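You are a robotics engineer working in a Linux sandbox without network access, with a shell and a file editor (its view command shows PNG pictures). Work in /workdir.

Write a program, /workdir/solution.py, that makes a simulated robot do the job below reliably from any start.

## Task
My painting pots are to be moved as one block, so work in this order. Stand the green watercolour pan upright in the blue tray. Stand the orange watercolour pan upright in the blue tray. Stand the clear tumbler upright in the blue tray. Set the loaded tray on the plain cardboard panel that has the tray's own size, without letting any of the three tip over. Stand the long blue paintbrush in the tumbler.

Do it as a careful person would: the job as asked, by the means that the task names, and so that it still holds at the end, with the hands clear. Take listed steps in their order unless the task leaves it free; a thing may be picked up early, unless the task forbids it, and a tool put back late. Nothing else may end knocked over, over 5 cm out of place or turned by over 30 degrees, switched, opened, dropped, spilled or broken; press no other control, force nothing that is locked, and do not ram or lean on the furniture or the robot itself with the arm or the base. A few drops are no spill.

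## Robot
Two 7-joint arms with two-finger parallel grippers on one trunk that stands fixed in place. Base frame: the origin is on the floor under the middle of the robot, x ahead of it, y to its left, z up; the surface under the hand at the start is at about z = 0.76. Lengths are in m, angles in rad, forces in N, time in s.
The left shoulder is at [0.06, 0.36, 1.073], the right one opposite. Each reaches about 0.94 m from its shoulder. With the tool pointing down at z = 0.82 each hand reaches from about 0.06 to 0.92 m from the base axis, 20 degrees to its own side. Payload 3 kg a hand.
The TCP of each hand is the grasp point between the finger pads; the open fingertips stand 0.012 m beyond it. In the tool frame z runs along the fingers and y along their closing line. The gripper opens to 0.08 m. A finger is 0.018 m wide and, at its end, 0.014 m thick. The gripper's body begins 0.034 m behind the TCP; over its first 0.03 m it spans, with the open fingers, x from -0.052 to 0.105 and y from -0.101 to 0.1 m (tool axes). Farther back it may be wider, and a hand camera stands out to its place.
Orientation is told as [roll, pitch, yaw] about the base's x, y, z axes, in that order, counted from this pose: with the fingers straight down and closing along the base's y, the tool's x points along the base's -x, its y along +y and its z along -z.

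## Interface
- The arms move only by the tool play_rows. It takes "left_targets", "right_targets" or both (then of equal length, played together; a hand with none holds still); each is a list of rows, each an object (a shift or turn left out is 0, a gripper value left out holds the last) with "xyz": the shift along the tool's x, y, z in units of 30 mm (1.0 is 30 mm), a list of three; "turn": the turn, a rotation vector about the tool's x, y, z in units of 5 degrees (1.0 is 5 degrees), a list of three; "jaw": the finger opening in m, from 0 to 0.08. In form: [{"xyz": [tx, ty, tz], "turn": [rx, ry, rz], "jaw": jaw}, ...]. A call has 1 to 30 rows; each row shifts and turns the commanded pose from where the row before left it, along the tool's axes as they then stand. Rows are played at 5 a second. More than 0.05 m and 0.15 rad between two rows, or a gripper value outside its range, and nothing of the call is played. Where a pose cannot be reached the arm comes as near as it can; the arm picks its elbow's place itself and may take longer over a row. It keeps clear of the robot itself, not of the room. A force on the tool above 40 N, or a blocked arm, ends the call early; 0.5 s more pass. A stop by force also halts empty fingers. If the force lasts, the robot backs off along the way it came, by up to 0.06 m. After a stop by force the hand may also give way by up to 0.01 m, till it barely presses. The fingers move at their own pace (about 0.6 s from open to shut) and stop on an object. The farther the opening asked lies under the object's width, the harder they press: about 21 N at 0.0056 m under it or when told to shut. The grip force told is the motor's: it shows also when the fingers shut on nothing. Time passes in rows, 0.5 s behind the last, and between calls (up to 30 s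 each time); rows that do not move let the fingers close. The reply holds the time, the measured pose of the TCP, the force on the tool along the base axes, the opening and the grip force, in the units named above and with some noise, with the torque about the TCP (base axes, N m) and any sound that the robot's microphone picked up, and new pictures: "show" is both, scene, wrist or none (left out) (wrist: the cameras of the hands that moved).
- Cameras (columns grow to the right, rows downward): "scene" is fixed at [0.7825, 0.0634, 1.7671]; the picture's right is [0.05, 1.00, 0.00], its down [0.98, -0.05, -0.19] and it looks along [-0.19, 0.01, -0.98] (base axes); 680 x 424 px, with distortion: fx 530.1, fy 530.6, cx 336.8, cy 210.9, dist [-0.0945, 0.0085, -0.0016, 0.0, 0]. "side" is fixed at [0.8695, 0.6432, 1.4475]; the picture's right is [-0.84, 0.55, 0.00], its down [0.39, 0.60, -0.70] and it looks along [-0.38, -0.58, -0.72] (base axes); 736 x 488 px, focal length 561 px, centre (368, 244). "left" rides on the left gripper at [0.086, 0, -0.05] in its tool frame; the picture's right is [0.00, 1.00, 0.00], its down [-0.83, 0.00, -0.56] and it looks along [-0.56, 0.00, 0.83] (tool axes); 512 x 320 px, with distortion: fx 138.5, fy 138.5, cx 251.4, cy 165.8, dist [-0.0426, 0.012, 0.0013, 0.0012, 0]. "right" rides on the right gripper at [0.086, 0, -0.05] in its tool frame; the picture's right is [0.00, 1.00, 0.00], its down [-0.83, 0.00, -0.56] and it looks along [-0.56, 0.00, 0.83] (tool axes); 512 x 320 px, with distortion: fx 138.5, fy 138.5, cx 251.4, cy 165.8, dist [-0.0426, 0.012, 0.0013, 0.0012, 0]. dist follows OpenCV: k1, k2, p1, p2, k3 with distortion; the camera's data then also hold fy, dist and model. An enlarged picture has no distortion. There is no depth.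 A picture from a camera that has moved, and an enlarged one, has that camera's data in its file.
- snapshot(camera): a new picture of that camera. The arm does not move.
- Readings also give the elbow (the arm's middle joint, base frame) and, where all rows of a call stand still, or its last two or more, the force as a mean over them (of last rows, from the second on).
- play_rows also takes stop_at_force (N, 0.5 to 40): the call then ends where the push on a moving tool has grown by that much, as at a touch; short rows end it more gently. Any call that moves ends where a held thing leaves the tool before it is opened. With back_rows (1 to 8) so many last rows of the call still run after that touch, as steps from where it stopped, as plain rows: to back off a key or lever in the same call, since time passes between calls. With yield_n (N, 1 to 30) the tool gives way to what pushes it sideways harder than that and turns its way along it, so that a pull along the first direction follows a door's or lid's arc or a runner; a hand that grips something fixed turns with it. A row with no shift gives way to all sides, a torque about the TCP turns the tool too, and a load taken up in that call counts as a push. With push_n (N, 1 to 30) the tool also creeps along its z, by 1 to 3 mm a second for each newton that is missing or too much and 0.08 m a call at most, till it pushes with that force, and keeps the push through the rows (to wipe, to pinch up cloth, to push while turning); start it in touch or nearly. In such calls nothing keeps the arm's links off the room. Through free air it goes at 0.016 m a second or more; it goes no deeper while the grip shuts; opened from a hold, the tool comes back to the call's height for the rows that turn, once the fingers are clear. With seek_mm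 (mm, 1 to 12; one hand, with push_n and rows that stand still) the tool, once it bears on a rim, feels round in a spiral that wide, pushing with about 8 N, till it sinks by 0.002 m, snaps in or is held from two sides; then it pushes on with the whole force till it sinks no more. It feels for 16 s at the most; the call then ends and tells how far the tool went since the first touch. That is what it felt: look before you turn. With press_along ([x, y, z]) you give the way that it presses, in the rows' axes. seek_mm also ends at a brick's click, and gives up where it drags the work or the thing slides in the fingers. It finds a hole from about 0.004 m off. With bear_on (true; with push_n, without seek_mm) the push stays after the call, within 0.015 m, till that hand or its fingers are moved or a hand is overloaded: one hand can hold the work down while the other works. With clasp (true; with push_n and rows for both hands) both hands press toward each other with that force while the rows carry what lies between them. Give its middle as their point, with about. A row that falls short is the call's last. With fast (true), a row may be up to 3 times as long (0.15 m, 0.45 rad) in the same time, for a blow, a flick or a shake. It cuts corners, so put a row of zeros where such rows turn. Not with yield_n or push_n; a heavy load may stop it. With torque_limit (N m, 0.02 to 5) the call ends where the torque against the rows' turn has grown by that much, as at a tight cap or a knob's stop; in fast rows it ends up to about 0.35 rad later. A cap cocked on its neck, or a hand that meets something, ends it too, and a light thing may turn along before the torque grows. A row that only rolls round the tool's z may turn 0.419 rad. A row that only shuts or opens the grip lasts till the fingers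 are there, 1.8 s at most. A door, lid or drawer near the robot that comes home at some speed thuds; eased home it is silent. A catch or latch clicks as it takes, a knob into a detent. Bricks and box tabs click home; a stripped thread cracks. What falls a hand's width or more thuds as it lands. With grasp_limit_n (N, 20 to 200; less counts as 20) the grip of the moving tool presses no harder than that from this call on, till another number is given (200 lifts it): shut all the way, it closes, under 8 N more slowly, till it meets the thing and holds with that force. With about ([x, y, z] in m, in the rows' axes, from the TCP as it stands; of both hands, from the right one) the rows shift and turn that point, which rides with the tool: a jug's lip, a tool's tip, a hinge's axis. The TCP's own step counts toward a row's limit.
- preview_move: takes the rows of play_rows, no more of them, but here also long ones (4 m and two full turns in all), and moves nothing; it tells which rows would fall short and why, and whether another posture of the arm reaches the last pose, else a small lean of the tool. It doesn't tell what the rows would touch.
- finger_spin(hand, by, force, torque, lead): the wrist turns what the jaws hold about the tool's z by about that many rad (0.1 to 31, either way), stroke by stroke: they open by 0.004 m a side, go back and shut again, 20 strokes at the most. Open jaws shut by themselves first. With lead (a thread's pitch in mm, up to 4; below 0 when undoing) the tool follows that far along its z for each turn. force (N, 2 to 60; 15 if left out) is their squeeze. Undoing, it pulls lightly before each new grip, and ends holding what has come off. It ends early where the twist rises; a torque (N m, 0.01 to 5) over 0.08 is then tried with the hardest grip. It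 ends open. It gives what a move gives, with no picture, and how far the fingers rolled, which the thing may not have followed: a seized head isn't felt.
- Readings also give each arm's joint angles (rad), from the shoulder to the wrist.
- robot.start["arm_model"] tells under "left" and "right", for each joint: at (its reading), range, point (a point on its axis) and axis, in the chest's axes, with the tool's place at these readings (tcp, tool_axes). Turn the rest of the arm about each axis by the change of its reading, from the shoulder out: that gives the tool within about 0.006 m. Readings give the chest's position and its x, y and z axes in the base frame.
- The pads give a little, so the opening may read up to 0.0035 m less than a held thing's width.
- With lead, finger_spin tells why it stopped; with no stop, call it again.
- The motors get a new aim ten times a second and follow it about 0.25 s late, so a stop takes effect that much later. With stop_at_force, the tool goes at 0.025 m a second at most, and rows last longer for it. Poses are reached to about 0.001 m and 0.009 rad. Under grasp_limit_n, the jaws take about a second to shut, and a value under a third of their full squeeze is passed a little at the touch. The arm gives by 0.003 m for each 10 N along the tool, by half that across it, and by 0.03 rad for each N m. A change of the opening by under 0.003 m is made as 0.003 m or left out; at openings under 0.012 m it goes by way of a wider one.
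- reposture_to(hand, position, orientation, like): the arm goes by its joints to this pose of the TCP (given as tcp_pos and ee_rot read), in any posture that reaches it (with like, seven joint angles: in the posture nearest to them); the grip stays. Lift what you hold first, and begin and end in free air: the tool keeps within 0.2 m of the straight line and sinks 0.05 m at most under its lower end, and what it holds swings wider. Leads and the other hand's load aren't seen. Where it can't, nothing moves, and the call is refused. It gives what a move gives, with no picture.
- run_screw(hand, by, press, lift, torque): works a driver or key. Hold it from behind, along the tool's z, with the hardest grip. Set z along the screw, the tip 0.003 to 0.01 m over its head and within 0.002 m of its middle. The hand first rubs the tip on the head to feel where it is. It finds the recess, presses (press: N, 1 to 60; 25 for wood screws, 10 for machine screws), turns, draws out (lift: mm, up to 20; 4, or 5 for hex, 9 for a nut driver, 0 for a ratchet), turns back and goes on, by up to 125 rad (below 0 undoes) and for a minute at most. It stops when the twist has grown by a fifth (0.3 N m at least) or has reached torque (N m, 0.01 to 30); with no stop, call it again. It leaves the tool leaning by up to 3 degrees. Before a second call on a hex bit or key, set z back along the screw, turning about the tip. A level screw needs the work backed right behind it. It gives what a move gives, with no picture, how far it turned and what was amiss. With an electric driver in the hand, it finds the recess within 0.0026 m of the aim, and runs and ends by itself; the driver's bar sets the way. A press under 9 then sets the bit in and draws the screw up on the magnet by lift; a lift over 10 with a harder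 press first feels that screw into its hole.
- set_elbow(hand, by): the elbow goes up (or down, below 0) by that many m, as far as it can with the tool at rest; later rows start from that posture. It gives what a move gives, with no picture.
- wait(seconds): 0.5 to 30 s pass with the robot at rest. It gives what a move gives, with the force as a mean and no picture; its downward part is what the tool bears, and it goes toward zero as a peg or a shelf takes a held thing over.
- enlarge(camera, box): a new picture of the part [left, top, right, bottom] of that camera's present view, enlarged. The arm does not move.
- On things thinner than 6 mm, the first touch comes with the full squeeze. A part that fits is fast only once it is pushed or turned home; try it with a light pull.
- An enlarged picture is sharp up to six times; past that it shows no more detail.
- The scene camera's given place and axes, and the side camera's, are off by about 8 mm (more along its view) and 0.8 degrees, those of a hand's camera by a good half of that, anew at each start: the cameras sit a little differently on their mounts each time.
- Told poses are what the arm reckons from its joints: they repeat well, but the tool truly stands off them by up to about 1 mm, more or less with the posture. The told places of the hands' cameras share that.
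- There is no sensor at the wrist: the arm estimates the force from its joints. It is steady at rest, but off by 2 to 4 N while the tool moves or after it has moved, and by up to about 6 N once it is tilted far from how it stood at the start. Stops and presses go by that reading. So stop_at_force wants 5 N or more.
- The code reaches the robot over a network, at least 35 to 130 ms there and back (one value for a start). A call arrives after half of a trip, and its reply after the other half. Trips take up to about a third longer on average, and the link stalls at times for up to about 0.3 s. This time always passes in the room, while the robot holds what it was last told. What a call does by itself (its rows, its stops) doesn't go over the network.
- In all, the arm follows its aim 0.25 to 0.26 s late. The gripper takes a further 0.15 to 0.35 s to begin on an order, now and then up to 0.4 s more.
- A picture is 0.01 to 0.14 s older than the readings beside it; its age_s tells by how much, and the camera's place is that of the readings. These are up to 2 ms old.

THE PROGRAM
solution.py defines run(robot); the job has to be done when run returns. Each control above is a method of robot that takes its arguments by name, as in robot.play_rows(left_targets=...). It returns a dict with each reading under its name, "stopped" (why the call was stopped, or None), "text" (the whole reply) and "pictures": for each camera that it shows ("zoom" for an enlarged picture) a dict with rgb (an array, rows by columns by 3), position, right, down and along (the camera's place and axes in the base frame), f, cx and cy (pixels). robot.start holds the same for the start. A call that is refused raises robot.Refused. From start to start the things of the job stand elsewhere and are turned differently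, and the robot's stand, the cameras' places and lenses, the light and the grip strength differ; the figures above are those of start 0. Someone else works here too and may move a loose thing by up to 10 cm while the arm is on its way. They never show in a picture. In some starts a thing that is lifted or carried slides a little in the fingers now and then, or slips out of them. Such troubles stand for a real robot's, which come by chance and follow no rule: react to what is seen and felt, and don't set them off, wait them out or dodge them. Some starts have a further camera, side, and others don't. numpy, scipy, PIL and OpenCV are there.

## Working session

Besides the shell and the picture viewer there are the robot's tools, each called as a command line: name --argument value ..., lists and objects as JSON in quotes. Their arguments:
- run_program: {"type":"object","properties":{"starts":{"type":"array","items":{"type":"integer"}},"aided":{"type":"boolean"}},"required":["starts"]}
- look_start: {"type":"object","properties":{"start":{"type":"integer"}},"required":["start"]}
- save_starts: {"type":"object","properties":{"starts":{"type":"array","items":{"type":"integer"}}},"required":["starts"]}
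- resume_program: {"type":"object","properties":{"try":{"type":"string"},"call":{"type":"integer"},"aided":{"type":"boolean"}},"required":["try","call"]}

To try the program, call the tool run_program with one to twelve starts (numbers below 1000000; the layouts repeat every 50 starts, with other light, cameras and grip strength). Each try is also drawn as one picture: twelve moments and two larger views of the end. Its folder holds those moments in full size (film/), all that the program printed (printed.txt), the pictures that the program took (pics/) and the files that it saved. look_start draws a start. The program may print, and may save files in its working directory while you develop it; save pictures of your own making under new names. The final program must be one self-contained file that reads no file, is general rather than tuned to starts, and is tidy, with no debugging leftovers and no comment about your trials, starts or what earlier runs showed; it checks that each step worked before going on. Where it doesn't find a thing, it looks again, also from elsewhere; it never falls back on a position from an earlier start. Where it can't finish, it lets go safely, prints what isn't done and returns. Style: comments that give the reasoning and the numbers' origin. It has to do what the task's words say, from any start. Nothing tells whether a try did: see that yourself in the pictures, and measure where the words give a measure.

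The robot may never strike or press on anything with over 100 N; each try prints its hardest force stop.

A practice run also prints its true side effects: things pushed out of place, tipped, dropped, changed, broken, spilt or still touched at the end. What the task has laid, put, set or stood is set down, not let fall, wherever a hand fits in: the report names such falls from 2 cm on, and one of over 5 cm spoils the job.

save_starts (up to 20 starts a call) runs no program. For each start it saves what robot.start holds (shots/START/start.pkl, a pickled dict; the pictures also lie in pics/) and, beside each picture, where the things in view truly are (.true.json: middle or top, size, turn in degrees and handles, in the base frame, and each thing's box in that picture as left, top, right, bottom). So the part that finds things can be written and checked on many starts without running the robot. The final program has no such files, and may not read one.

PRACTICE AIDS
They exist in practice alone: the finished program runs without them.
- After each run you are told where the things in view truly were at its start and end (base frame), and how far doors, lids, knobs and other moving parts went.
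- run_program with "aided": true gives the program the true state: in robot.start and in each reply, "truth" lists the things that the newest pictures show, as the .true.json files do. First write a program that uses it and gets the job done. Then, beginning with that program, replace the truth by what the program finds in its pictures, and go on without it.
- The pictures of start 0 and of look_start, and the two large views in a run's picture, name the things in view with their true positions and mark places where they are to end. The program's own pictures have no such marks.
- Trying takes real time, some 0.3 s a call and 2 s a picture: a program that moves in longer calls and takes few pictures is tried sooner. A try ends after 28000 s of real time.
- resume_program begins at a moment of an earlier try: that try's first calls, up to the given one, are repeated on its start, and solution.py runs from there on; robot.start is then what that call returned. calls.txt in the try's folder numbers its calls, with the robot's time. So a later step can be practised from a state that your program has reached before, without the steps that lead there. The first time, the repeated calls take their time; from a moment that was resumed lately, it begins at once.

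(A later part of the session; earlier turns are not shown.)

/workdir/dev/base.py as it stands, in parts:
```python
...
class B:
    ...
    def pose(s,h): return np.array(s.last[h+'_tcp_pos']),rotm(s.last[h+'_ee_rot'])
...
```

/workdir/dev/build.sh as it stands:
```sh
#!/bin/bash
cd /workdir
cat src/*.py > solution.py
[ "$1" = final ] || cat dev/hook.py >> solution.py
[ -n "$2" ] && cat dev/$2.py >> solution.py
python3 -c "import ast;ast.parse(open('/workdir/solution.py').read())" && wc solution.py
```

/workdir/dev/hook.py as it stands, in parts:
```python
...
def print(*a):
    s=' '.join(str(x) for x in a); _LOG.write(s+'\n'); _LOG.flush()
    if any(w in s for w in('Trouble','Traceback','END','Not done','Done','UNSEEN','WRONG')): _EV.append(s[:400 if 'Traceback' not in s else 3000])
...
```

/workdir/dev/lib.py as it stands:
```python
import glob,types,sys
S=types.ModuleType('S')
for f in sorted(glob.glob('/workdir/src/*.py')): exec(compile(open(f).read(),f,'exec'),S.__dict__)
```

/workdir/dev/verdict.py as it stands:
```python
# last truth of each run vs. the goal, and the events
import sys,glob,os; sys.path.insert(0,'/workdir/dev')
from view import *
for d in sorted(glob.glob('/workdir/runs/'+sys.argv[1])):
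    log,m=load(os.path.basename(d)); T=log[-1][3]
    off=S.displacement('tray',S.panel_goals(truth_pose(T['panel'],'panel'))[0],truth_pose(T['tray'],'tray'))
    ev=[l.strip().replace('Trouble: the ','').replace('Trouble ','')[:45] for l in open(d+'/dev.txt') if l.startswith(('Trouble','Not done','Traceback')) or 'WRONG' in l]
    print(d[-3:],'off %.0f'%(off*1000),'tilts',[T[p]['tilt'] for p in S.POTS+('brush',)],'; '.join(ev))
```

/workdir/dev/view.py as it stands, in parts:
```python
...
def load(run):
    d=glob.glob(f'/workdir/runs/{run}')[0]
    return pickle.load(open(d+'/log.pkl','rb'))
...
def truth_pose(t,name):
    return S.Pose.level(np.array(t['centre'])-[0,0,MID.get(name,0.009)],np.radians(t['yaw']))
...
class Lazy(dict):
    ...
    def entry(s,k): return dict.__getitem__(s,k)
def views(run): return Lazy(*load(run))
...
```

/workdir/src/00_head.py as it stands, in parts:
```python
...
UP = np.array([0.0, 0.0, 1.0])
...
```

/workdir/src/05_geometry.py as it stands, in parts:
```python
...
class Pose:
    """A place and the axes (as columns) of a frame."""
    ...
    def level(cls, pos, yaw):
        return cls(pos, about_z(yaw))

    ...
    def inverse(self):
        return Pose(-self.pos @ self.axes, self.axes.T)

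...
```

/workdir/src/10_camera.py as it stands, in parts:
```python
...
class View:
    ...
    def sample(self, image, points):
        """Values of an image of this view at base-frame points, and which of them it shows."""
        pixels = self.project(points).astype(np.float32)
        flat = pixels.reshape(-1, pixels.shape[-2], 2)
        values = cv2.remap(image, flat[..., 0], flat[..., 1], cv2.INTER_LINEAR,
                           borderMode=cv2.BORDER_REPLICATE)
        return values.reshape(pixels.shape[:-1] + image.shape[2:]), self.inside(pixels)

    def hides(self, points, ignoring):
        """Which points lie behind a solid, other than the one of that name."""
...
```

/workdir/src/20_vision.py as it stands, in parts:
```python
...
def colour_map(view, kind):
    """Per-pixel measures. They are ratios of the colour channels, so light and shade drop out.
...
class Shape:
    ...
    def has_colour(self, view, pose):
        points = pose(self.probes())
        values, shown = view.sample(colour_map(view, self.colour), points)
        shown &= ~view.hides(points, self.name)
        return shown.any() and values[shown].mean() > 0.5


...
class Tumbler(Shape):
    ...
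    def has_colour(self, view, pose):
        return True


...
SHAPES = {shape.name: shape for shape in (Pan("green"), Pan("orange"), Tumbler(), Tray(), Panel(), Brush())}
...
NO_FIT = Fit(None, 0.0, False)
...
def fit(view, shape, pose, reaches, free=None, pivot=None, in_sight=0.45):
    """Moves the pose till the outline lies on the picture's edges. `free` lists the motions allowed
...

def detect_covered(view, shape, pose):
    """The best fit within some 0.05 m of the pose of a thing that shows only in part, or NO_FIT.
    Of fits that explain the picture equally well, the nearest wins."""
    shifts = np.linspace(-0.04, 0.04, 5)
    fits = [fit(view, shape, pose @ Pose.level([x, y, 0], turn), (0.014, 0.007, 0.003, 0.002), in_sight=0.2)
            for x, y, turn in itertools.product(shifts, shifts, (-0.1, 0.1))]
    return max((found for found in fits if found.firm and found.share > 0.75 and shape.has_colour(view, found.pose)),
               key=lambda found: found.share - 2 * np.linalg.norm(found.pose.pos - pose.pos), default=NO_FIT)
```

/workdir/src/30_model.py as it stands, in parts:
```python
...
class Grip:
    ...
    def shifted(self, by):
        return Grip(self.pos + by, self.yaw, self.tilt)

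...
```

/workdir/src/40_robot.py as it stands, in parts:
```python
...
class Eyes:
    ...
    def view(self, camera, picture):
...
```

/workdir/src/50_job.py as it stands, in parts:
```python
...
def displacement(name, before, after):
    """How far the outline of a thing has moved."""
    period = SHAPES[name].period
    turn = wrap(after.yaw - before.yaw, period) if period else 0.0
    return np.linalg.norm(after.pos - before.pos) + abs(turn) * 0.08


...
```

run_program --starts '[172,173,174,175,176,177,178,179,200,201]' --aided true

```text
start 172: the program ran to its end; ended at 282 s after 170 calls; force stops 0; side effects: none; picture: runs/022_start172/film.png
truly, at the start (base frame, m): green watercolour pan middle [0.594, 0.229, 0.769], turned -90.0 degrees; parts tray top [0.603, 0.004, 0.764], turned -7.0 degrees; orange watercolour pan middle [0.66, 0.348, 0.769], turned 177.0 degrees; tumbler middle [0.57, -0.115, 0.802], turned 24.0 degrees; parts tray middle [0.603, 0.004, 0.775], turned -7.0 degrees; cardboard panel top [0.518, -0.324, 0.763], turned 34.0 degrees; art brush middle [0.466, 0.153, 0.765], turned -88.0 degrees; water glass top [0.57, -0.115, 0.772], turned 24.0 degrees; cardboard panel middle [0.518, -0.324, 0.761], turned 34.0 degrees; glue rod middle [0.777, -0.295, 0.763], turned -92.0 degrees; glue rod middle [0.779, -0.32, 0.763], turned -89.0 degrees; short craft stick middle [0.805, -0.215, 0.761], turned 0.0 degrees; short bamboo peg middle [0.8, -0.245, 0.762], turned -8.0 degrees; springy stick end middle [0.819, -0.215, 0.761], turned to -0.0 degrees (shut 0.0, open 12.0); sanding block middle [0.745, -0.47, 0.775], turned -88.0 degrees; glue rod middle [0.878, -0.415, 0.844], turned 86.0 degrees
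truly, at the end (base frame, m): green watercolour pan middle [0.559, -0.302, 0.776], turned -44.0 degrees; parts tray top [0.519, -0.324, 0.767], turned 34.0 degrees; orange watercolour pan middle [0.514, -0.304, 0.776], turned -137.0 degrees; tumbler middle [0.494, -0.355, 0.809], turned 58.0 degrees; parts tray middle [0.519, -0.324, 0.778], turned 34.0 degrees; cardboard panel top [0.518, -0.324, 0.763], turned 34.0 degrees; art brush middle [0.49, -0.393, 0.873], turned -96.0 degrees; water glass top [0.494, -0.355, 0.779], turned 58.0 degrees; cardboard panel middle [0.518, -0.324, 0.761], turned 34.0 degrees
truly, parts that move: springy stick end turns from 0 (shut) to 12 (open) degrees: -0 at the start, -0 to -0 on the way, -0 at the end; front note roller turns from 0 (shut) to 360 (open) degrees: 0 at the start, 0 to 0 on the way, 0 at the end; confirm push button slides from 0 (shut) to 2 (open) mm: -0 at the start, -0 to -0 on the way, -0 at the end; note flap turns from 0 (shut) to 140 (open) degrees: -0 at the start, -0 to -0 on the way, -0 at the end
END kind 3
Done.
END calls 170 pics 74 clock 282.1 cpu 44

start 173: the program ran to its end; ended at 624 s after 419 calls; force stops 0; side effects: none; picture: runs/022_start173/film.png
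truly, at the start (base frame, m): green watercolour pan middle [0.592, 0.476, 0.769], turned 2.0 degrees; parts tray top [0.594, -0.032, 0.764], turned 81.0 degrees; orange watercolour pan middle [0.581, 0.281, 0.769], turned -6.0 degrees; tumbler middle [0.649, -0.293, 0.802], turned 72.0 degrees; parts tray middle [0.594, -0.032, 0.775], turned 81.0 degrees; cardboard panel top [0.487, -0.376, 0.763], turned -92.0 degrees; art brush middle [0.488, -0.128, 0.765], turned -85.0 degrees; water glass top [0.649, -0.293, 0.772], turned 72.0 degrees; cardboard cash card middle [0.765, 0.175, 0.761], turned -82.0 degrees; cardboard cash card middle [0.75, 0.285, 0.761], turned -95.0 degrees; cardboard trimming middle [0.735, 0.055, 0.761], turned -102.0 degrees; cardboard panel middle [0.487, -0.376, 0.761], turned -92.0 degrees; cardboard trimming middle [0.77, 0.085, 0.761], turned -55.0 degrees; blank cardboard key middle [0.832, 0.148, 0.761], turned -98.0 degrees; cardboard strip middle [0.755, 0.39, 0.761], turned -2.0 degrees; cardboard trimming middle [0.728, -0.02, 0.761], turned -82.0 degrees
truly, at the end (base frame, m): green watercolour pan middle [0.482, -0.42, 0.776], turned 161.0 degrees; parts tray top [0.487, -0.375, 0.767], turned -93.0 degrees; orange watercolour pan middle [0.507, -0.38, 0.776], turned 133.0 degrees; tumbler middle [0.473, -0.336, 0.809], turned -116.0 degrees; parts tray middle [0.487, -0.375, 0.778], turned -93.0 degrees; cardboard panel top [0.487, -0.376, 0.763], turned -92.0 degrees; art brush middle [0.473, -0.374, 0.873], turned -90.0 degrees; water glass top [0.473, -0.336, 0.779], turned -116.0 degrees; cardboard panel middle [0.487, -0.376, 0.761], turned -92.0 degrees
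truly, parts that move: confirm push button slides from 0 (shut) to 2 (open) mm: -0 at the start, -0 to -0 on the way, -0 at the end; springy stick end turns from 0 (shut) to 12 (open) degrees: -0 at the start, -0 to -0 on the way, -0 at the end; note flap turns from 0 (shut) to 140 (open) degrees: -0 at the start, -0 to -0 on the way, -0 at the end; front note roller turns from 0 (shut) to 360 (open) degrees: 0 at the start, 0 to 0 on the way, 0 at the end; glue gun switch slides from 0 (shut) to 7 (open) mm: -0 at the start, -0 to -0 on the way, -0 at the end
Trouble: the green pan has left the fingers
Trouble: the green pan has left the fingers
Trouble: the orange pan has slid far
Trouble (small slide noted) tray
Done.
END calls 419 pics 187 clock 623.9 cpu 76

start 174: the program ran to its end; ended at 262 s after 162 calls; force stops 0; side effects: none; picture: runs/022_start174/film.png
truly, at the start (base frame, m): green watercolour pan middle [0.596, 0.371, 0.769], turned -7.0 degrees; parts tray top [0.704, 0.094, 0.764], turned -56.0 degrees; orange watercolour pan middle [0.66, 0.259, 0.769], turned -179.0 degrees; tumbler middle [0.695, -0.125, 0.802], turned -151.0 degrees; parts tray middle [0.704, 0.094, 0.775], turned -56.0 degrees; cardboard panel top [0.658, -0.318, 0.763], turned 122.0 degrees; art brush middle [0.59, 0.009, 0.765], turned 88.0 degrees; water glass top [0.695, -0.125, 0.772], turned -151.0 degrees; cardboard panel middle [0.658, -0.318, 0.761], turned 122.0 degrees; cardboard trimming middle [0.828, -0.02, 0.761], turned -82.0 degrees; cardboard cash card middle [0.85, 0.285, 0.761], turned -95.0 degrees; cardboard strip middle [0.855, 0.39, 0.761], turned -2.0 degrees
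truly, at the end (base frame, m): green watercolour pan middle [0.682, -0.346, 0.776], turned 175.0 degrees; parts tray top [0.657, -0.318, 0.767], turned 122.0 degrees; orange watercolour pan middle [0.64, -0.331, 0.776], turned 4.0 degrees; tumbler middle [0.646, -0.279, 0.809], turned 30.0 degrees; parts tray middle [0.657, -0.318, 0.778], turned 122.0 degrees; cardboard panel top [0.658, -0.318, 0.763], turned 122.0 degrees; art brush middle [0.682, -0.293, 0.873], turned -19.0 degrees; water glass top [0.646, -0.279, 0.779], turned 30.0 degrees; cardboard panel middle [0.658, -0.318, 0.761], turned 122.0 degrees
truly, parts that move: springy stick end turns from 0 (shut) to 12 (open) degrees: -0 at the start, -0 to -0 on the way, -0 at the end
END kind 1
Done.
END calls 162 pics 70 clock 261.7 cpu 29

start 175: the program ran to its end; ended at 247 s after 153 calls; force stops 0; side effects: none; picture: runs/022_start175/film.png
truly, at the start (base frame, m): green watercolour pan middle [0.658, 0.236, 0.769], turned -171.0 degrees; parts tray top [0.677, 0.058, 0.764], turned -172.0 degrees; orange watercolour pan middle [0.58, 0.28, 0.769], turned -90.0 degrees; tumbler middle [0.692, -0.119, 0.802], turned 117.0 degrees; parts tray middle [0.677, 0.058, 0.775], turned -172.0 degrees; cardboard panel top [0.632, -0.424, 0.763], turned 180.0 degrees; art brush middle [0.513, -0.07, 0.765], turned -78.0 degrees; water glass top [0.692, -0.119, 0.772], turned 117.0 degrees; cardboard panel middle [0.632, -0.424, 0.761], turned 180.0 degrees; cardboard cash card middle [0.8, 0.285, 0.761], turned -95.0 degrees; cardboard strip middle [0.805, 0.39, 0.761], turned -2.0 degrees; cardboard cash card middle [0.815, 0.175, 0.761], turned -82.0 degrees;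 glue rod middle [0.827, -0.295, 0.763], turned -92.0 degrees; glue rod middle [0.829, -0.32, 0.763], turned -89.0 degrees; sanding block middle [0.795, -0.47, 0.775], turned -88.0 degrees; short craft stick middle [0.855, -0.215, 0.761], turned 0.0 degrees
truly, at the end (base frame, m): green watercolour pan middle [0.638, -0.402, 0.776], turned -1.0 degrees; parts tray top [0.631, -0.424, 0.767], turned -1.0 degrees; orange watercolour pan middle [0.676, -0.428, 0.776], turned 78.0 degrees; tumbler middle [0.593, -0.436, 0.809], turned -76.0 degrees; parts tray middle [0.631, -0.424, 0.778], turned -1.0 degrees; cardboard panel top [0.632, -0.424, 0.763], turned 179.0 degrees; art brush middle [0.601, -0.474, 0.873], turned -76.0 degrees; water glass top [0.593, -0.436, 0.779], turned -76.0 degrees; cardboard panel middle [0.632, -0.424, 0.761], turned 179.0 degrees
truly, parts that move: springy stick end turns from 0 (shut) to 12 (open) degrees: -0 at the start, -0 to -0 on the way, -0 at the end
END kind 1
Done.
END calls 153 pics 68 clock 247.2 cpu 29

start 176: the program ran to its end; ended at 256 s after 172 calls; force stops 0; side effects: none; picture: runs/022_start176/film.png
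truly, at the start (base frame, m): green watercolour pan middle [0.64, 0.406, 0.769], turned -98.0 degrees; parts tray top [0.61, 0.076, 0.764], turned 4.0 degrees; orange watercolour pan middle [0.559, 0.198, 0.769], turned 89.0 degrees; tumbler middle [0.588, -0.083, 0.802], turned 153.0 degrees; parts tray middle [0.61, 0.076, 0.775], turned 4.0 degrees; cardboard panel top [0.619, -0.43, 0.763], turned -66.0 degrees; art brush middle [0.476, 0.029, 0.765], turned -109.0 degrees; water glass top [0.588, -0.083, 0.772], turned 153.0 degrees; cardboard cash card middle [0.75, 0.285, 0.761], turned -95.0 degrees; cardboard strip middle [0.755, 0.39, 0.761], turned -2.0 degrees; cardboard panel middle [0.619, -0.43, 0.761], turned -66.0 degrees; cardboard cash card middle [0.765, 0.175, 0.761], turned -82.0 degrees; glue rod middle [0.777, -0.295, 0.763], turned -92.0 degrees; glue rod middle [0.779, -0.32, 0.763], turned -89.0 degrees; short craft stick middle [0.805, -0.215, 0.761], turned 0.0 degrees; short bamboo peg middle [0.8, -0.245, 0.762], turned -8.0 degrees
truly, at the end (base frame, m): green watercolour pan middle [0.641, -0.426, 0.776], turned -164.0 degrees; parts tray top [0.619, -0.429, 0.767], turned -65.0 degrees; orange watercolour pan middle [0.634, -0.472, 0.776], turned 24.0 degrees; tumbler middle [0.593, -0.4, 0.809], turned 88.0 degrees; parts tray middle [0.619, -0.429, 0.778], turned -65.0 degrees; cardboard panel top [0.619, -0.43, 0.763], turned -66.0 degrees; art brush middle [0.583, -0.437, 0.873], turned -105.0 degrees; water glass top [0.593, -0.4, 0.779], turned 88.0 degrees; cardboard panel middle [0.619, -0.43, 0.761], turned -66.0 degrees
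truly, parts that move: confirm push button slides from 0 (shut) to 2 (open) mm: -0 at the start, -0 to -0 on the way, -0 at the end; springy stick end turns from 0 (shut) to 12 (open) degrees: -0 at the start, -0 to -0 on the way, -0 at the end; note flap turns from 0 (shut) to 140 (open) degrees: -0 at the start, -0 to -0 on the way, -0 at the end; glue gun switch slides from 0 (shut) to 7 (open) mm: -0 at the start, -0 to -0 on the way, -0 at the end; glue gun trigger slides from 0 (shut) to 9 (open) mm: -0 at the start, -0 to -0 on the way, -0 at the end
END kind 1
Done.
END calls 172 pics 75 clock 255.6 cpu 32

start 177: the program ran to its end; ended at 300 s after 180 calls; force stops 0; side effects: none; picture: runs/022_start177/film.png
truly, at the start (base frame, m): green watercolour pan middle [0.761, 0.322, 0.769], turned -180.0 degrees; parts tray top [0.727, 0.025, 0.764], turned -13.0 degrees; orange watercolour pan middle [0.655, 0.285, 0.769], turned 180.0 degrees; tumbler middle [0.703, -0.124, 0.802], turned -178.0 degrees; parts tray middle [0.727, 0.025, 0.775], turned -13.0 degrees; cardboard panel top [0.728, -0.245, 0.763], turned 29.0 degrees; art brush middle [0.6, 0.0, 0.765], turned -90.0 degrees; water glass top [0.703, -0.124, 0.772], turned -178.0 degrees; cardboard panel middle [0.728, -0.245, 0.761], turned 29.0 degrees; cardboard trimming middle [0.828, -0.07, 0.761], turned -82.0 degrees; short craft stick middle [0.905, -0.265, 0.761], turned 0.0 degrees; short bamboo peg middle [0.9, -0.295, 0.762], turned -8.0 degrees; glue rod middle [0.877, -0.345, 0.763], turned -92.0 degrees; cardboard trimming middle [0.835, 0.005, 0.761], turned -102.0 degrees; springy stick end middle [0.919, -0.265, 0.761], turned to -0.0 degrees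 (shut 0.0, open 12.0); glue rod middle [0.879, -0.37, 0.763], turned -89.0 degrees
truly, at the end (base frame, m): green watercolour pan middle [0.762, -0.222, 0.776], turned 29.0 degrees; parts tray top [0.726, -0.245, 0.767], turned -151.0 degrees; orange watercolour pan middle [0.738, -0.261, 0.776], turned 48.0 degrees; tumbler middle [0.686, -0.252, 0.809], turned 42.0 degrees; parts tray middle [0.726, -0.245, 0.778], turned -151.0 degrees; cardboard panel top [0.728, -0.245, 0.763], turned 29.0 degrees; art brush middle [0.695, -0.289, 0.873], turned -76.0 degrees; water glass top [0.686, -0.252, 0.779], turned 42.0 degrees
truly, parts that move: springy stick end turns from 0 (shut) to 12 (open) degrees: -0 at the start, -0 to -0 on the way, -0 at the end; note flap turns from 0 (shut) to 140 (open) degrees: -0 at the start, -0 to -0 on the way, -0 at the end; confirm push button slides from 0 (shut) to 2 (open) mm: -0 at the start, -0 to -0 on the way, -0 at the end
END kind 1
Done.
END calls 180 pics 81 clock 300.4 cpu 34

start 178: the program ran to its end; ended at 66 s after 19 calls; force stops 0; side effects: none; picture: runs/022_start178/film.png
truly, at the start (base frame, m): green watercolour pan middle [0.593, 0.359, 0.769], turned 171.0 degrees; parts tray top [0.72, 0.184, 0.764], turned -94.0 degrees; orange watercolour pan middle [0.661, 0.479, 0.769], turned -88.0 degrees; tumbler middle [0.726, 0.018, 0.802], turned -166.0 degrees; parts tray middle [0.72, 0.184, 0.775], turned -94.0 degrees; cardboard panel top [0.613, -0.345, 0.763], turned -44.0 degrees; art brush middle [0.592, 0.147, 0.765], turned 79.0 degrees; water glass top [0.726, 0.018, 0.772], turned -166.0 degrees; cardboard panel middle [0.613, -0.345, 0.761], turned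 -44.0 degrees; short craft stick middle [0.905, -0.165, 0.761], turned 0.0 degrees; glue rod middle [0.877, -0.245, 0.763], turned -92.0 degrees; cardboard trimming middle [0.828, 0.03, 0.761], turned -82.0 degrees; glue rod middle [0.879, -0.27, 0.763], turned -89.0 degrees; short bamboo peg middle [0.9, -0.195, 0.762], turned -8.0 degrees; springy stick end middle [0.919, -0.165, 0.761], turned to -0.0 degrees (shut 0.0, open 12.0)
truly, at the end (base frame, m): green watercolour pan middle [0.593, 0.359, 0.769], turned 171.0 degrees; parts tray top [0.72, 0.184, 0.764], turned -94.0 degrees; orange watercolour pan middle [0.661, 0.479, 0.769], turned -88.0 degrees; tumbler middle [0.726, 0.018, 0.802], turned -166.0 degrees; parts tray middle [0.72, 0.184, 0.775], turned -94.0 degrees; cardboard panel top [0.613, -0.345, 0.763], turned -44.0 degrees; art brush middle [0.592, 0.147, 0.765], turned 79.0 degrees; water glass top [0.726, 0.018, 0.772], turned -166.0 degrees; cardboard cash card middle [0.85, 0.335, 0.761], turned -95.0 degrees; cardboard strip middle [0.855, 0.44, 0.761], turned -2.0 degrees; cardboard cash card middle [0.865, 0.225, 0.761], turned -82.0 degrees; card banknote middle [0.855, 0.555, 0.76], turned -86.0 degrees; cardboard trimming middle [0.835, 0.105, 0.761], turned -102.0 degrees; cardboard trimming middle [0.87, 0.135, 0.761], turned -55.0 degrees; blank cardboard key middle [0.932, 0.198, 0.761], turned -98.0 degrees; cardboard panel middle [0.613, -0.345, 0.761], turned -44.0 degrees
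truly, parts that move: springy stick end turns from 0 (shut) to 12 (open) degrees: -0 at the start, -0 to -0 on the way, -0 at the end
END kind 1
Traceback (most recent call last):
  File "solution.py", line 1912, in run
    try: EXPERIMENT(job) if 'EXPERIMENT' in globals() else job.run()
         ~~~~~~~~~~^^^^^
  File "solution.py", line 1928, in EXPERIMENT
    step(job.stand_pot,'green pan',rs())
    ~~~~^^^^^^^^^^^^^^^^^^^^^^^^^^^^^^^^
  File "solution.py", line 1923, in step
    if not attempt(f,*a): job.recover()
           ~~~~~~~^^^^^^
  File "solution.py", line 1244, in attempt
    action(*arguments)
    ~~~~~~^^^^^^^^^^^^
  File "solution.py", line 1685, in stand_pot
    way = self.take(pot, lambda: [slot_pose(self.things["tray"], slot)])
  File "solution.py", line 1871, in g
    r=f(self,*a,**k)
  File "solution.py", line 1487, in take
    self.check_neighbours(hand, name, way.pick.pos)
    ~~~~~~~~~~~~~~~~~~~~~^^^^^^^^^^^^^^^^^^^^^^^^^^
  File "solution.py", line 1394, in check_neighbours
    and np.linalg.norm(self.things[other].pos[:2] - spot[:2])
                       ~~~~~~~~~~~^^^^^^^
KeyError: 'tumbler'

END calls 19 pics 12 clock 66.2 cpu 25

start 179: the program ran to its end; ended at 260 s after 175 calls; force stops 0; side effects: none; picture: runs/022_start179/film.png
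truly, at the start (base frame, m): green watercolour pan middle [0.632, 0.433, 0.769], turned 87.0 degrees; parts tray top [0.654, 0.226, 0.764], turned -88.0 degrees; orange watercolour pan middle [0.498, 0.525, 0.769], turned -173.0 degrees; tumbler middle [0.623, 0.008, 0.802], turned -102.0 degrees; parts tray middle [0.654, 0.226, 0.775], turned -88.0 degrees; cardboard panel top [0.57, -0.207, 0.763], turned -10.0 degrees; art brush middle [0.461, -0.013, 0.765], turned -81.0 degrees; water glass top [0.623, 0.008, 0.772], turned -102.0 degrees; cardboard panel middle [0.57, -0.207, 0.761], turned -10.0 degrees; cardboard trimming middle [0.728, 0.03, 0.761], turned -82.0 degrees; cardboard trimming middle [0.735, 0.105, 0.761], turned -102.0 degrees; cardboard cash card middle [0.75, 0.335, 0.761], turned -95.0 degrees; cardboard strip middle [0.755, 0.44, 0.761], turned -2.0 degrees; short craft stick middle [0.805, -0.165, 0.761], turned 0.0 degrees; cardboard trimming middle [0.77, 0.135, 0.761], turned -55.0 degrees; cardboard cash card middle [0.765, 0.225, 0.761], turned -82.0 degrees
truly, at the end (base frame, m): green watercolour pan middle [0.565, -0.187, 0.776], turned -19.0 degrees; parts tray top [0.568, -0.206, 0.767], turned 170.0 degrees; orange watercolour pan middle [0.521, -0.202, 0.776], turned 81.0 degrees; tumbler middle [0.603, -0.228, 0.809], turned 152.0 degrees; parts tray middle [0.568, -0.206, 0.778], turned 170.0 degrees; cardboard panel top [0.57, -0.207, 0.763], turned -10.0 degrees; art brush middle [0.61, -0.265, 0.873], turned -77.0 degrees; water glass top [0.603, -0.228, 0.779], turned 152.0 degrees
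truly, parts that move: springy stick end turns from 0 (shut) to 12 (open) degrees: -0 at the start, -0 to -0 on the way, -0 at the end; note flap turns from 0 (shut) to 140 (open) degrees: -0 at the start, -0 to -0 on the way, -0 at the end; front note roller turns from 0 (shut) to 360 (open) degrees: 0 at the start, 0 to 0 on the way, 0 at the end
END kind 1
Done.
END calls 175 pics 75 clock 260.1 cpu 30

start 200: the program ran to its end; ended at 334 s after 189 calls; force stops 0; side effects: none; picture: runs/022_start200/film.png
truly, at the start (base frame, m): green watercolour pan middle [0.74, 0.35, 0.769], turned -90.0 degrees; parts tray top [0.714, 0.1, 0.764], turned -6.0 degrees; orange watercolour pan middle [0.567, 0.357, 0.769], turned -170.0 degrees; tumbler middle [0.765, -0.034, 0.802], turned -17.0 degrees; parts tray middle [0.714, 0.1, 0.775], turned -6.0 degrees; cardboard panel top [0.624, -0.259, 0.763], turned 46.0 degrees; art brush middle [0.577, 0.16, 0.765], turned 80.0 degrees; water glass top [0.765, -0.034, 0.772], turned -17.0 degrees; cardboard panel middle [0.624, -0.259, 0.761], turned 46.0 degrees; short craft stick middle [0.905, -0.165, 0.761], turned 0.0 degrees; glue rod middle [0.877, -0.245, 0.763], turned -92.0 degrees; glue rod middle [0.879, -0.27, 0.763], turned -89.0 degrees; short bamboo peg middle [0.9, -0.195, 0.762], turned -8.0 degrees; cardboard trimming middle [0.828, 0.03, 0.761], turned -82.0 degrees; springy stick end middle [0.919, -0.165, 0.761], turned to -0.0 degrees (shut 0.0, open 12.0)
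truly, at the end (base frame, m): green watercolour pan middle [0.653, -0.224, 0.776], turned -107.0 degrees; parts tray top [0.623, -0.259, 0.767], turned 46.0 degrees; orange watercolour pan middle [0.643, -0.27, 0.776], turned 175.0 degrees; tumbler middle [0.59, -0.278, 0.809], turned -32.0 degrees; parts tray middle [0.623, -0.259, 0.778], turned 46.0 degrees; cardboard panel top [0.624, -0.259, 0.763], turned 46.0 degrees; art brush middle [0.627, -0.286, 0.873], turned -15.0 degrees; water glass top [0.59, -0.278, 0.779], turned -32.0 degrees; cardboard panel middle [0.624, -0.259, 0.761], turned 46.0 degrees
truly, parts that move: springy stick end turns from 0 (shut) to 12 (open) degrees: -0 at the start, -0 to -0 on the way, -0 at the end; confirm push button slides from 0 (shut) to 2 (open) mm: -0 at the start, -0 to -0 on the way, -0 at the end; front note roller turns from 0 (shut) to 360 (open) degrees: 0 at the start, 0 to 0 on the way, 0 at the end; note flap turns from 0 (shut) to 140 (open) degrees: -0 at the start, -0 to -0 on the way, -0 at the end
END kind 0
Done.
END calls 189 pics 79 clock 334.1 cpu 49

start 201: the program ran to its end; ended at 283 s after 187 calls; force stops 0; side effects: none; picture: runs/022_start201/film.png
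truly, at the start (base frame, m): green watercolour pan middle [0.568, 0.445, 0.769], turned -9.0 degrees; parts tray top [0.687, 0.17, 0.764], turned 15.0 degrees; orange watercolour pan middle [0.647, 0.335, 0.769], turned -180.0 degrees; tumbler middle [0.717, -0.099, 0.802], turned 45.0 degrees; parts tray middle [0.687, 0.17, 0.775], turned 15.0 degrees; cardboard panel top [0.586, -0.175, 0.763], turned 93.0 degrees; art brush middle [0.532, 0.188, 0.765], turned -79.0 degrees; water glass top [0.717, -0.099, 0.772], turned 45.0 degrees; cardboard panel middle [0.586, -0.175, 0.761], turned 93.0 degrees; cardboard trimming middle [0.778, -0.02, 0.761], turned -82.0 degrees; cardboard trimming middle [0.785, 0.055, 0.761], turned -102.0 degrees; short craft stick middle [0.855, -0.215, 0.761], turned 0.0 degrees; confirm key middle [0.89, -0.071, 0.761], turned -61.0 degrees; cardboard strip middle [0.805, 0.39, 0.761], turned -2.0 degrees; short bamboo peg middle [0.85, -0.245, 0.762], turned -8.0 degrees; cardboard keypad middle [0.889, -0.04, 0.761], turned -61.0 degrees
truly, at the end (base frame, m): green watercolour pan middle [0.578, -0.132, 0.776], turned -12.0 degrees; parts tray top [0.585, -0.176, 0.767], turned 92.0 degrees; orange watercolour pan middle [0.607, -0.169, 0.776], turned 176.0 degrees; tumbler middle [0.573, -0.214, 0.809], turned 48.0 degrees; parts tray middle [0.585, -0.176, 0.778], turned 92.0 degrees; cardboard panel top [0.586, -0.175, 0.763], turned 93.0 degrees; art brush middle [0.58, -0.252, 0.873], turned -78.0 degrees; water glass top [0.573, -0.214, 0.779], turned 48.0 degrees
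truly, parts that move: front note roller turns from 0 (shut) to 360 (open) degrees: 0 at the start, 0 to 0 on the way, 0 at the end; springy stick end turns from 0 (shut) to 12 (open) degrees: -0 at the start, -0 to -0 on the way, -0 at the end; note flap turns from 0 (shut) to 140 (open) degrees: -0 at the start, -0 to -0 on the way, -0 at the end
END kind 0
Trouble: the tumbler has left the fingers
Done.
END calls 187 pics 81 clock 283.2 cpu 43
```

```bash
cd /workdir; python dev/verdict.py '022*'; grep -v "held \|look \|follow " runs/022_start173/dev.txt | cut -c1-150 | head -70; head -4 runs/022_start178/dev.txt | cut -c1-300
```

```text
172 off 1 tilts [0, 0, 0, 55] 
173 off 3 tilts [0, 0, 0, 54] green pan has left the fingers; green pan has left the fingers; orange pan has slid far; (small slide noted) tray
174 off 1 tilts [0, 0, 0, 55] 
175 off 1 tilts [0, 0, 0, 54] 
176 off 3 tilts [0, 0, 0, 55] 
177 off 2 tilts [0, 0, 0, 55] 
178 off 610 tilts [0, 0, 0, 0] Traceback (most recent call last):
179 off 2 tilts [0, 0, 0, 55] 
200 off 1 tilts [0, 0, 0, 55] 
201 off 3 tilts [0, 0, 0, 55] tumbler has left the fingers
   [14] t=29.2 survey {'green pan': 'err [0.2 0.1]', 'orange pan': 'err [-0.2 -0.1]', 'tumbler': 'err [-0.8 -0.7]', 'tray': 'err [1.7 4.2] 0.6deg', 'p
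END kind 0
      [19] MISS tumbler reach 0.015
      [20] MISS tumbler reach 0.12
   [32] t=80.0 take tray left cost 0.0 yaw -1.73,0.00->-1.57,-0.00 gap 0.0025
   [39] t=88.8 release 
      [40] truth tray: [0.6, -0.009, 0.79] 90.0 -> [0.601, -0.009, 0.775] 90.0 tilt 0
   [40] t=88.8 relocate tray
Now standing the green pan in the tray
      [48] truth green pan: [0.592, 0.476, 0.769] 2.0 -> [0.672, 0.476, 0.769] -1.0 tilt 0
   [62] t=116.9 take green pan left cost 1.0 yaw -1.47,0.00->-1.57,0.00 gap 0.0423
Trouble: the green pan has left the fingers
   [65] t=123.1 release 
Now finding the green pan
      [67] truth green pan: [0.672, 0.477, 0.812] -1.0 -> [0.657, 0.377, 0.769] -7.0 tilt 0
Now standing the green pan in the tray
   [82] t=143.9 take green pan left cost 1.3 yaw -1.26,0.00->-1.36,0.00 gap 0.0423
Trouble: the green pan has left the fingers
   [85] t=151.5 release 
Now finding the green pan
      [88] truth green pan: [0.657, 0.377, 0.812] -7.0 -> [0.621, 0.112, 0.769] -16.0 tilt 0
Now standing the green pan in the tray
   [103] t=193.3 take green pan right cost 1.0 yaw 1.17,0.00->1.16,0.00 gap 0.0423
   [112] t=204.3 release 
      [113] truth green pan: [0.604, 0.037, 0.812] -17.0 -> [0.604, 0.036, 0.773] -17.0 tilt 0
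Now standing the orange pan in the tray
   [125] t=224.0 take orange pan left cost 0.9 yaw 0.42,0.00->0.32,0.00 gap 0.0423
Trouble: the orange pan has slid far
   [131] t=233.3 release 
Now finding the orange pan
      [133] truth orange pan: [0.58, 0.104, 0.804] -7.0 -> [0.582, 0.127, 0.769] -14.0 tilt 0
Now standing the orange pan in the tray
   [146] t=255.1 take orange pan right cost 0.1 yaw 0.84,0.00->0.32,0.00 gap 0.0423
   [156] t=266.7 release 
      [157] truth orange pan: [0.578, -0.005, 0.813] -45.0 -> [0.581, -0.005, 0.773] -45.0 tilt 0
Now standing the tumbler in the tray
   [171] t=282.0 take tumbler right cost 0.0 yaw -0.84,0.00->-0.94,0.00 gap 0.0633
   [181] t=294.2 release 
      [182] truth tumbler: [0.615, -0.048, 0.847] 66.0 -> [0.616, -0.048, 0.806] 66.0 tilt 0
Now setting the tray on the panel
   [197] t=315.8 take tray right cost 4.5 yaw 1.57,0.42->1.52,0.42 gap 0.0025
      [203] truth green pan: [0.513, -0.265, 0.791] -20.0 -> [0.492, -0.331, 0.791] -20.0 tilt 5
      [203] truth orange pan: [0.488, -0.304, 0.791] -47.0 -> [0.467, -0.37, 0.788] -48.0 tilt 5
      [203] truth tumbler: [0.522, -0.349, 0.823] 64.0 -> [0.5, -0.418, 0.816] 63.0 tilt 5
Trouble (small slide noted) tray
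   [210] t=335.1 release 
      [211] truth green pan: [0.493, -0.331, 0.79] -20.0 -> [0.493, -0.333, 0.776] -21.0 tilt 0
      [211] truth orange pan: [0.467, -0.371, 0.79] -48.0 -> [0.467, -0.372, 0.776] -49.0 tilt 0
      [211] truth tumbler: [0.501, -0.416, 0.823] 64.0 -> [0.5, -0.418, 0.809] 63.0 tilt 0
      [211] truth tray: [0.487, -0.376, 0.792] 87.0 -> [0.487, -0.378, 0.778] 87.0 tilt 0
Now setting the tray on the panel
      [229] MISS brush reach 0.015
      [230] MISS brush reach 0.12
   [239] t=373.0 take tray right cost 4.7 yaw 1.51,0.42->1.57,0.42 gap 0.0025
   [247] t=381.9 release 
      [248] truth green pan: [0.481, -0.342, 0.79] -17.0 -> [0.481, -0.342, 0.776] -17.0 tilt 0
      [248] truth orange pan: [0.457, -0.383, 0.79] -45.0 -> [0.457, -0.382, 0.776] -45.0 tilt 0
      [248] truth tumbler: [0.492, -0.426, 0.824] 66.0 -> [0.493, -0.426, 0.809] 66.0 tilt 0
      [248] truth tray: [0.476, -0.388, 0.792] 90.0 -> [0.477, -0.387, 0.778] 90.0 tilt 0
Now setting the tray on the panel
      [263] MISS brush reach 0.015
      [264] MISS brush reach 0.12
   [272] t=409.7 take tray right cost 4.8 yaw 1.57,0.42->1.52,0.42 gap 0.0025
   [279] t=418.2 release 
      [280] truth green pan: [0.493, -0.326, 0.789] -19.0 -> [0.493, -0.328, 0.776] -20.0 tilt 0
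      [280] truth orange pan: [0.468, -0.366, 0.79] -47.0 -> [0.468, -0.368, 0.776] -48.0 tilt 0
      [280] truth tumbler: [0.502, -0.411, 0.823] 64.0 -> [0.501, -0.412, 0.809] 64.0 tilt 0
      [280] truth tray: [0.487, -0.372, 0.792] 87.0 -> [0.487, -0.373, 0.778] 87.0 tilt 0
Now setting the tray on the panel
      [299] MISS brush reach 0.015
   [14] t=30.1 survey {'green pan': 'err [0.2 1.5]', 'orange pan': 'err [0.8 2.6]', 'tray': 'err [0.5 0.6] 0.5deg', 'panel': 'err [ 0.1 -0.8] -0.6deg', 'brush': 'err [0.1 0.9] 0.6deg'}
END kind 1
   [17] t=63.5 look left tray True err [0.5 1. ] 0.4deg
   [19] t=66.2 look left green pan True err [0.  0.9]
```

```bash
cd /workdir; grep -v "held \|follow \|truth" runs/022_start173/dev.txt | sed -n '/\[197\]/,$p' | cut -c1-130; python dev/view.py 3 022_start173:215-220,252-256,230 ; cat dev/t24.py
```

```text
   [197] t=315.8 take tray right cost 4.5 yaw 1.57,0.42->1.52,0.42 gap 0.0025
Trouble (small slide noted) tray
   [210] t=335.1 release 
   [211] t=335.1 look right tray True err [ 0.4 -0.2] -0.5deg
   [212] t=335.1 look right green pan True err [ 0.4 -0.5]
   [213] t=335.1 look right orange pan True err [ 0.3 -0.8]
   [214] t=335.1 look right tumbler True err [-0.3 -0.1]
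Now setting the tray on the panel
   [227] t=362.2 look right tray True err [-0.8 -0.4] -0.3deg
      [229] MISS brush reach 0.015
      [230] MISS brush reach 0.12
   [230] t=362.2 look right brush False 
   [239] t=373.0 take tray right cost 4.7 yaw 1.51,0.42->1.57,0.42 gap 0.0025
   [247] t=381.9 release 
   [248] t=381.9 look right tray True err [-0.6 -0.3] 0.1deg
   [249] t=381.9 look right green pan True err [-0.2 -0. ]
   [250] t=381.9 look right orange pan True err [-0.1 -1.1]
   [251] t=381.9 look right tumbler True err [1. 0.]
Now setting the tray on the panel
   [261] t=399.8 look right tray True err [-0.2  0.2] -0.3deg
      [263] MISS brush reach 0.015
      [264] MISS brush reach 0.12
   [264] t=399.8 look right brush False 
   [272] t=409.7 take tray right cost 4.8 yaw 1.57,0.42->1.52,0.42 gap 0.0025
   [279] t=418.2 release 
   [280] t=418.2 look right tray True err [ 0.5 -0.5] -0.2deg
   [281] t=418.2 look right green pan True err [ 0.3 -0.4]
   [282] t=418.2 look right orange pan True err [-0.5 -0. ]
   [283] t=418.2 look right tumbler True err [-0.4 -0.9]
Now setting the tray on the panel
   [297] t=452.3 look right tray True err [ 0.4 -0.5] -0.3deg
      [299] MISS brush reach 0.015
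      [300] MISS brush reach 0.12
   [300] t=452.3 look right brush False 
   [308] t=462.0 take tray right cost 4.9 yaw 1.52,0.42->1.57,0.42 gap 0.0025
   [315] t=470.2 release 
   [316] t=470.2 look right tray True err [ 0.4 -0.2] -0.7deg
   [317] t=470.2 look right green pan True err [0.3 0. ]
   [318] t=470.2 look right orange pan True err [0.1 0.3]
   [319] t=470.2 look right tumbler True err [-0.8  0.1]
Now setting the tray on the panel
   [332] t=496.9 look right tray True err [-0.1 -0.5] -1.0deg
      [334] MISS brush reach 0.015
      [335] MISS brush reach 0.12
   [335] t=496.9 look right brush False 
   [343] t=506.9 take tray right cost 5.3 yaw 1.56,0.42->-1.57,0.42 gap 0.0025
   [355] t=533.0 release 
   [356] t=533.0 look right tray True err [-0.6 -1. ] -0.2deg
   [357] t=533.0 look right green pan True err [-0.5 -0.3]
   [358] t=533.0 look right orange pan True err [-0.8 -0.3]
   [359] t=533.0 look right tumbler True err [ 0.1 -1.5]
Now setting the tray on the panel
   [370] t=558.6 look right tray True err [-0.6 -0.8] -0.1deg
   [379] t=568.6 take tray right cost 4.3 yaw -1.57,0.42->-1.61,0.42 gap 0.0025
   [386] t=576.7 release 
   [387] t=576.7 look right tray True err [ 0.2 -0.6] 0.2deg
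   [388] t=576.7 look right green pan True err [-0.3 -0.9]
   [389] t=576.7 look right orange pan True err [-0.1 -0.9]
   [390] t=576.7 look right tumbler True err [ 0.9 -0.7]
Now standing the brush in the tumbler
   [398] t=592.0 look right brush True err [-0.  -0.8] -0.2deg
   [399] t=592.0 look right tray False 
   [407] t=601.8 take brush right cost 2.3 yaw 1.65,0.00->1.57,1.13 gap 0.0078
   [411] t=607.1 look right tumbler True err [-0.   0.9]
   [417] t=617.7 confirm_standing [ 0.473 -0.378  0.871]
   [418] t=617.7 look right tumbler True err [-0.3  0.3]
Done.
END calls 419 pics 187 clock 623.9 cpu 76
import sys,glob,os,time; sys.path.insert(0,'/workdir/dev')
from view import *
for d in sorted(glob.glob('/workdir/runs/'+sys.argv[1])):
    V=views(os.path.basename(d)); out=[]
    for n,name,pos,axes,reach in pickle.load(open(d+'/sights.pkl','rb')):
        if name!='panel' or reach<0.1 or n not in V: continue
        v,e=V[n]; pose=S.Pose(pos,axes); T=truth_pose(e[3]['panel'],'panel'); t=time.time()
        f=S.detect_covered(v,S.SHAPES['panel'],pose)
        out.append(f"{n}:{S.displacement('panel',pose,T)*1000:.0f}>"+(f"{S.displacement('panel',f.pose,T)*1000:.0f}({f.share:.2f})" if f.pose else '-'))
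    print(d[-3:],*out)
```

View /workdir/dev/v.png

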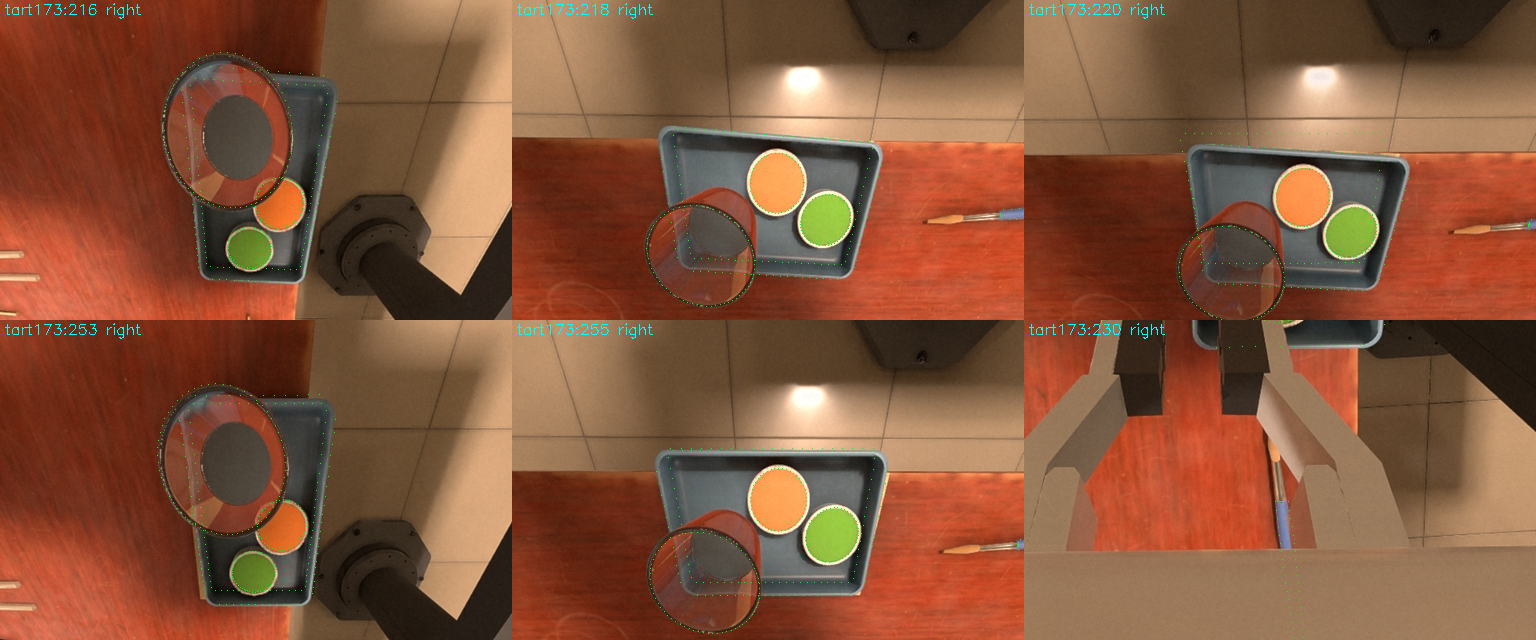

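```bash
cd /workdir; python - <<'E'
import re
p='src/20_vision.py'; s=open(p).read()
a=s.index('def detect_covered'); 
s=s[:a]+'''def table_beside(view, shape, pose):
    """The share of the visible outline that has bare table 4 mm outside it."""
    outline, tangents = shape.outline(pose.inverse()(view.pos))
    beside = pose(outline + 0.004 * np.cross(tangents, UP))
    table, shown = view.sample(colour_map(view, "table"), beside)
    shown &= ~view.hides(pose(outline), shape.name) & ~view.hides(beside, shape.name)
    return np.sum(table[shown] > 0.5) / max(shown.sum(), 1)


def detect_covered(view, shape, pose):
    """The best fit within some 0.05 m of the pose of a thing that shows only in part, or NO_FIT. What
    shows has to stand out against the table, since the floor beyond its edge looks like cardboard.
    Of fits that explain the picture equally well, the nearest wins."""
    shifts = np.linspace(-0.04, 0.04, 5)
    fits = [fit(view, shape, pose @ Pose.level([x, y, 0], turn), (0.014, 0.007, 0.003, 0.002), in_sight=0.2)
            for x, y, turn in itertools.product(shifts, shifts, (-0.1, 0.1))]
    return max((found for found in fits if found.firm and found.share > 0.8
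                and shape.has_colour(view, found.pose) and table_beside(view, shape, found.pose) > 0.7),
               key=lambda found: found.share - 2 * np.linalg.norm(found.pose.pos - pose.pos), default=NO_FIT)

'''
open(p,'w').write(s)
E
dev/build.sh dev; cat dev/lib.py
cat > dev/t25.py <<'E'
import sys,glob,os,time,itertools; sys.path.insert(0,'/workdir/dev')
from view import *
sh=S.SHAPES['panel']
for d in sorted(glob.glob('/workdir/runs/'+sys.argv[1])):
    V=views(os.path.basename(d)); out=[]
    seen={s[0] for s in pickle.load(open(d+'/sights.pkl','rb'))}
    for n in list(V.keys()):
        e=V.entry(n); th=e[5].get('things',{})
        if not isinstance(n,int) or n in seen or e[1] not in S.HANDS or e[5].get('holding') or 'tray' not in th or 'panel' not in th: continue
        if np.linalg.norm(th['tray'][0]-th['panel'][0])>0.08 or abs(e[4][e[1]+'_tcp_pos'][2]-0.94)>0.005: continue
        v,e=V[n]; pose=S.Pose(*th['panel']); T=truth_pose(e[3]['panel'],'panel')
        shifts=np.linspace(-0.04,0.04,5)
        fits=[S.fit(v,sh,pose@S.Pose.level([x,y,0],t),(0.014,0.007,0.003,0.002),in_sight=0.2) for x,y,t in itertools.product(shifts,shifts,(-0.1,0.1))]
        fits=[f for f in fits if f.firm and f.share>0.7 and sh.has_colour(v,f.pose)]
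        ok=[f for f in fits if S.displacement('panel',f.pose,T)<0.006]; bad=[f for f in fits if S.displacement('panel',f.pose,T)>=0.006]
        s=f"{n}:{S.displacement('panel',truth_pose(e[3]['tray'],'tray').shifted(-0.003*S.UP),T)*1000:.0f}"
        if ok: f=max(ok,key=S.share_of); s+=f" ok({f.share:.2f},{S.table_beside(v,sh,f.pose):.2f})"
        if bad: f=max(bad,key=lambda f:f.share*S.table_beside(v,sh,f.pose)); s+=f" BAD{S.displacement('panel',f.pose,T)*1000:.0f}({f.share:.2f},{S.table_beside(v,sh,f.pose):.2f})"
        out.append(s)
    print(d[-3:],*out,sep=' | ',flush=True)
E
(python dev/t25.py '020*' > /tmp/a.txt; python dev/t25.py '022*' >> /tmp/a.txt) & python dev/t25.py '021*' > /tmp/b.txt; wait; cat /tmp/a.txt /tmp/b.txt
```

```text
 1927 11895 98504 solution.py
import glob,types,sys
S=types.ModuleType('S')
for f in sorted(glob.glob('/workdir/src/*.py')): exec(compile(open(f).read(),f,'exec'),S.__dict__)
156
158
160
163
165
167
172 | 144:1 | 146:1 | 149:1
173 | 216:3 | 218:3 BAD19(0.76,0.16) | 220:3 BAD24(0.71,0.15) | 222:3 | 225:3 | 253:18 BAD10(0.71,0.94) | 255:18 BAD20(0.85,0.31) | 257:18 BAD26(0.80,0.28) | 259:18 BAD7(0.88,1.00) | 285:4 | 287:4 BAD16(0.85,0.18) | 289:4 | 291:4 | 294:4 | 321:16 | 323:16 BAD29(0.76,0.31) | 325:16 BAD33(0.82,0.28) | 327:16 | 330:16 | 361:28 ok(0.95,0.95) BAD21(0.75,0.60) | 363:28 ok(1.00,0.93) | 365:28 ok(0.90,0.82) BAD33(0.82,0.96) | 367:28 ok(1.00,0.97) BAD28(0.73,0.76) | 392:3 | 394:3 BAD16(0.77,0.04) | 396:3
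174 | 133:1 | 135:1 | 137:1
175 | 125:1 | 127:1 | 130:1
176 | 145:3 | 147:3 | 149:3
177 | 152:2 | 154:2 | 157:2
178
179 | 148:2 | 150:2 | 152:2
200 | 155:1 | 157:1 | 160:1
201 | 160:3 | 162:3 | 165:3
125 | 128:0 | 130:0 | 133:0
150 | 162:0 | 164:0 | 167:0
157 | 134:1 | 136:1 | 138:1
159 | 120:1 | 122:1 | 124:1
161 | 122:0 | 124:0 | 126:0
162 | 131:1 | 133:1 | 136:1
164 | 123:1 | 125:1 | 127:1
166 | 122:0 | 124:0 | 126:0
168 | 130:3 | 132:3 | 134:3
169 | 125:1 | 127:1 | 129:1
170 | 122:1 | 124:1 | 126:1
171 | 120:0 | 122:0 | 125:0
```

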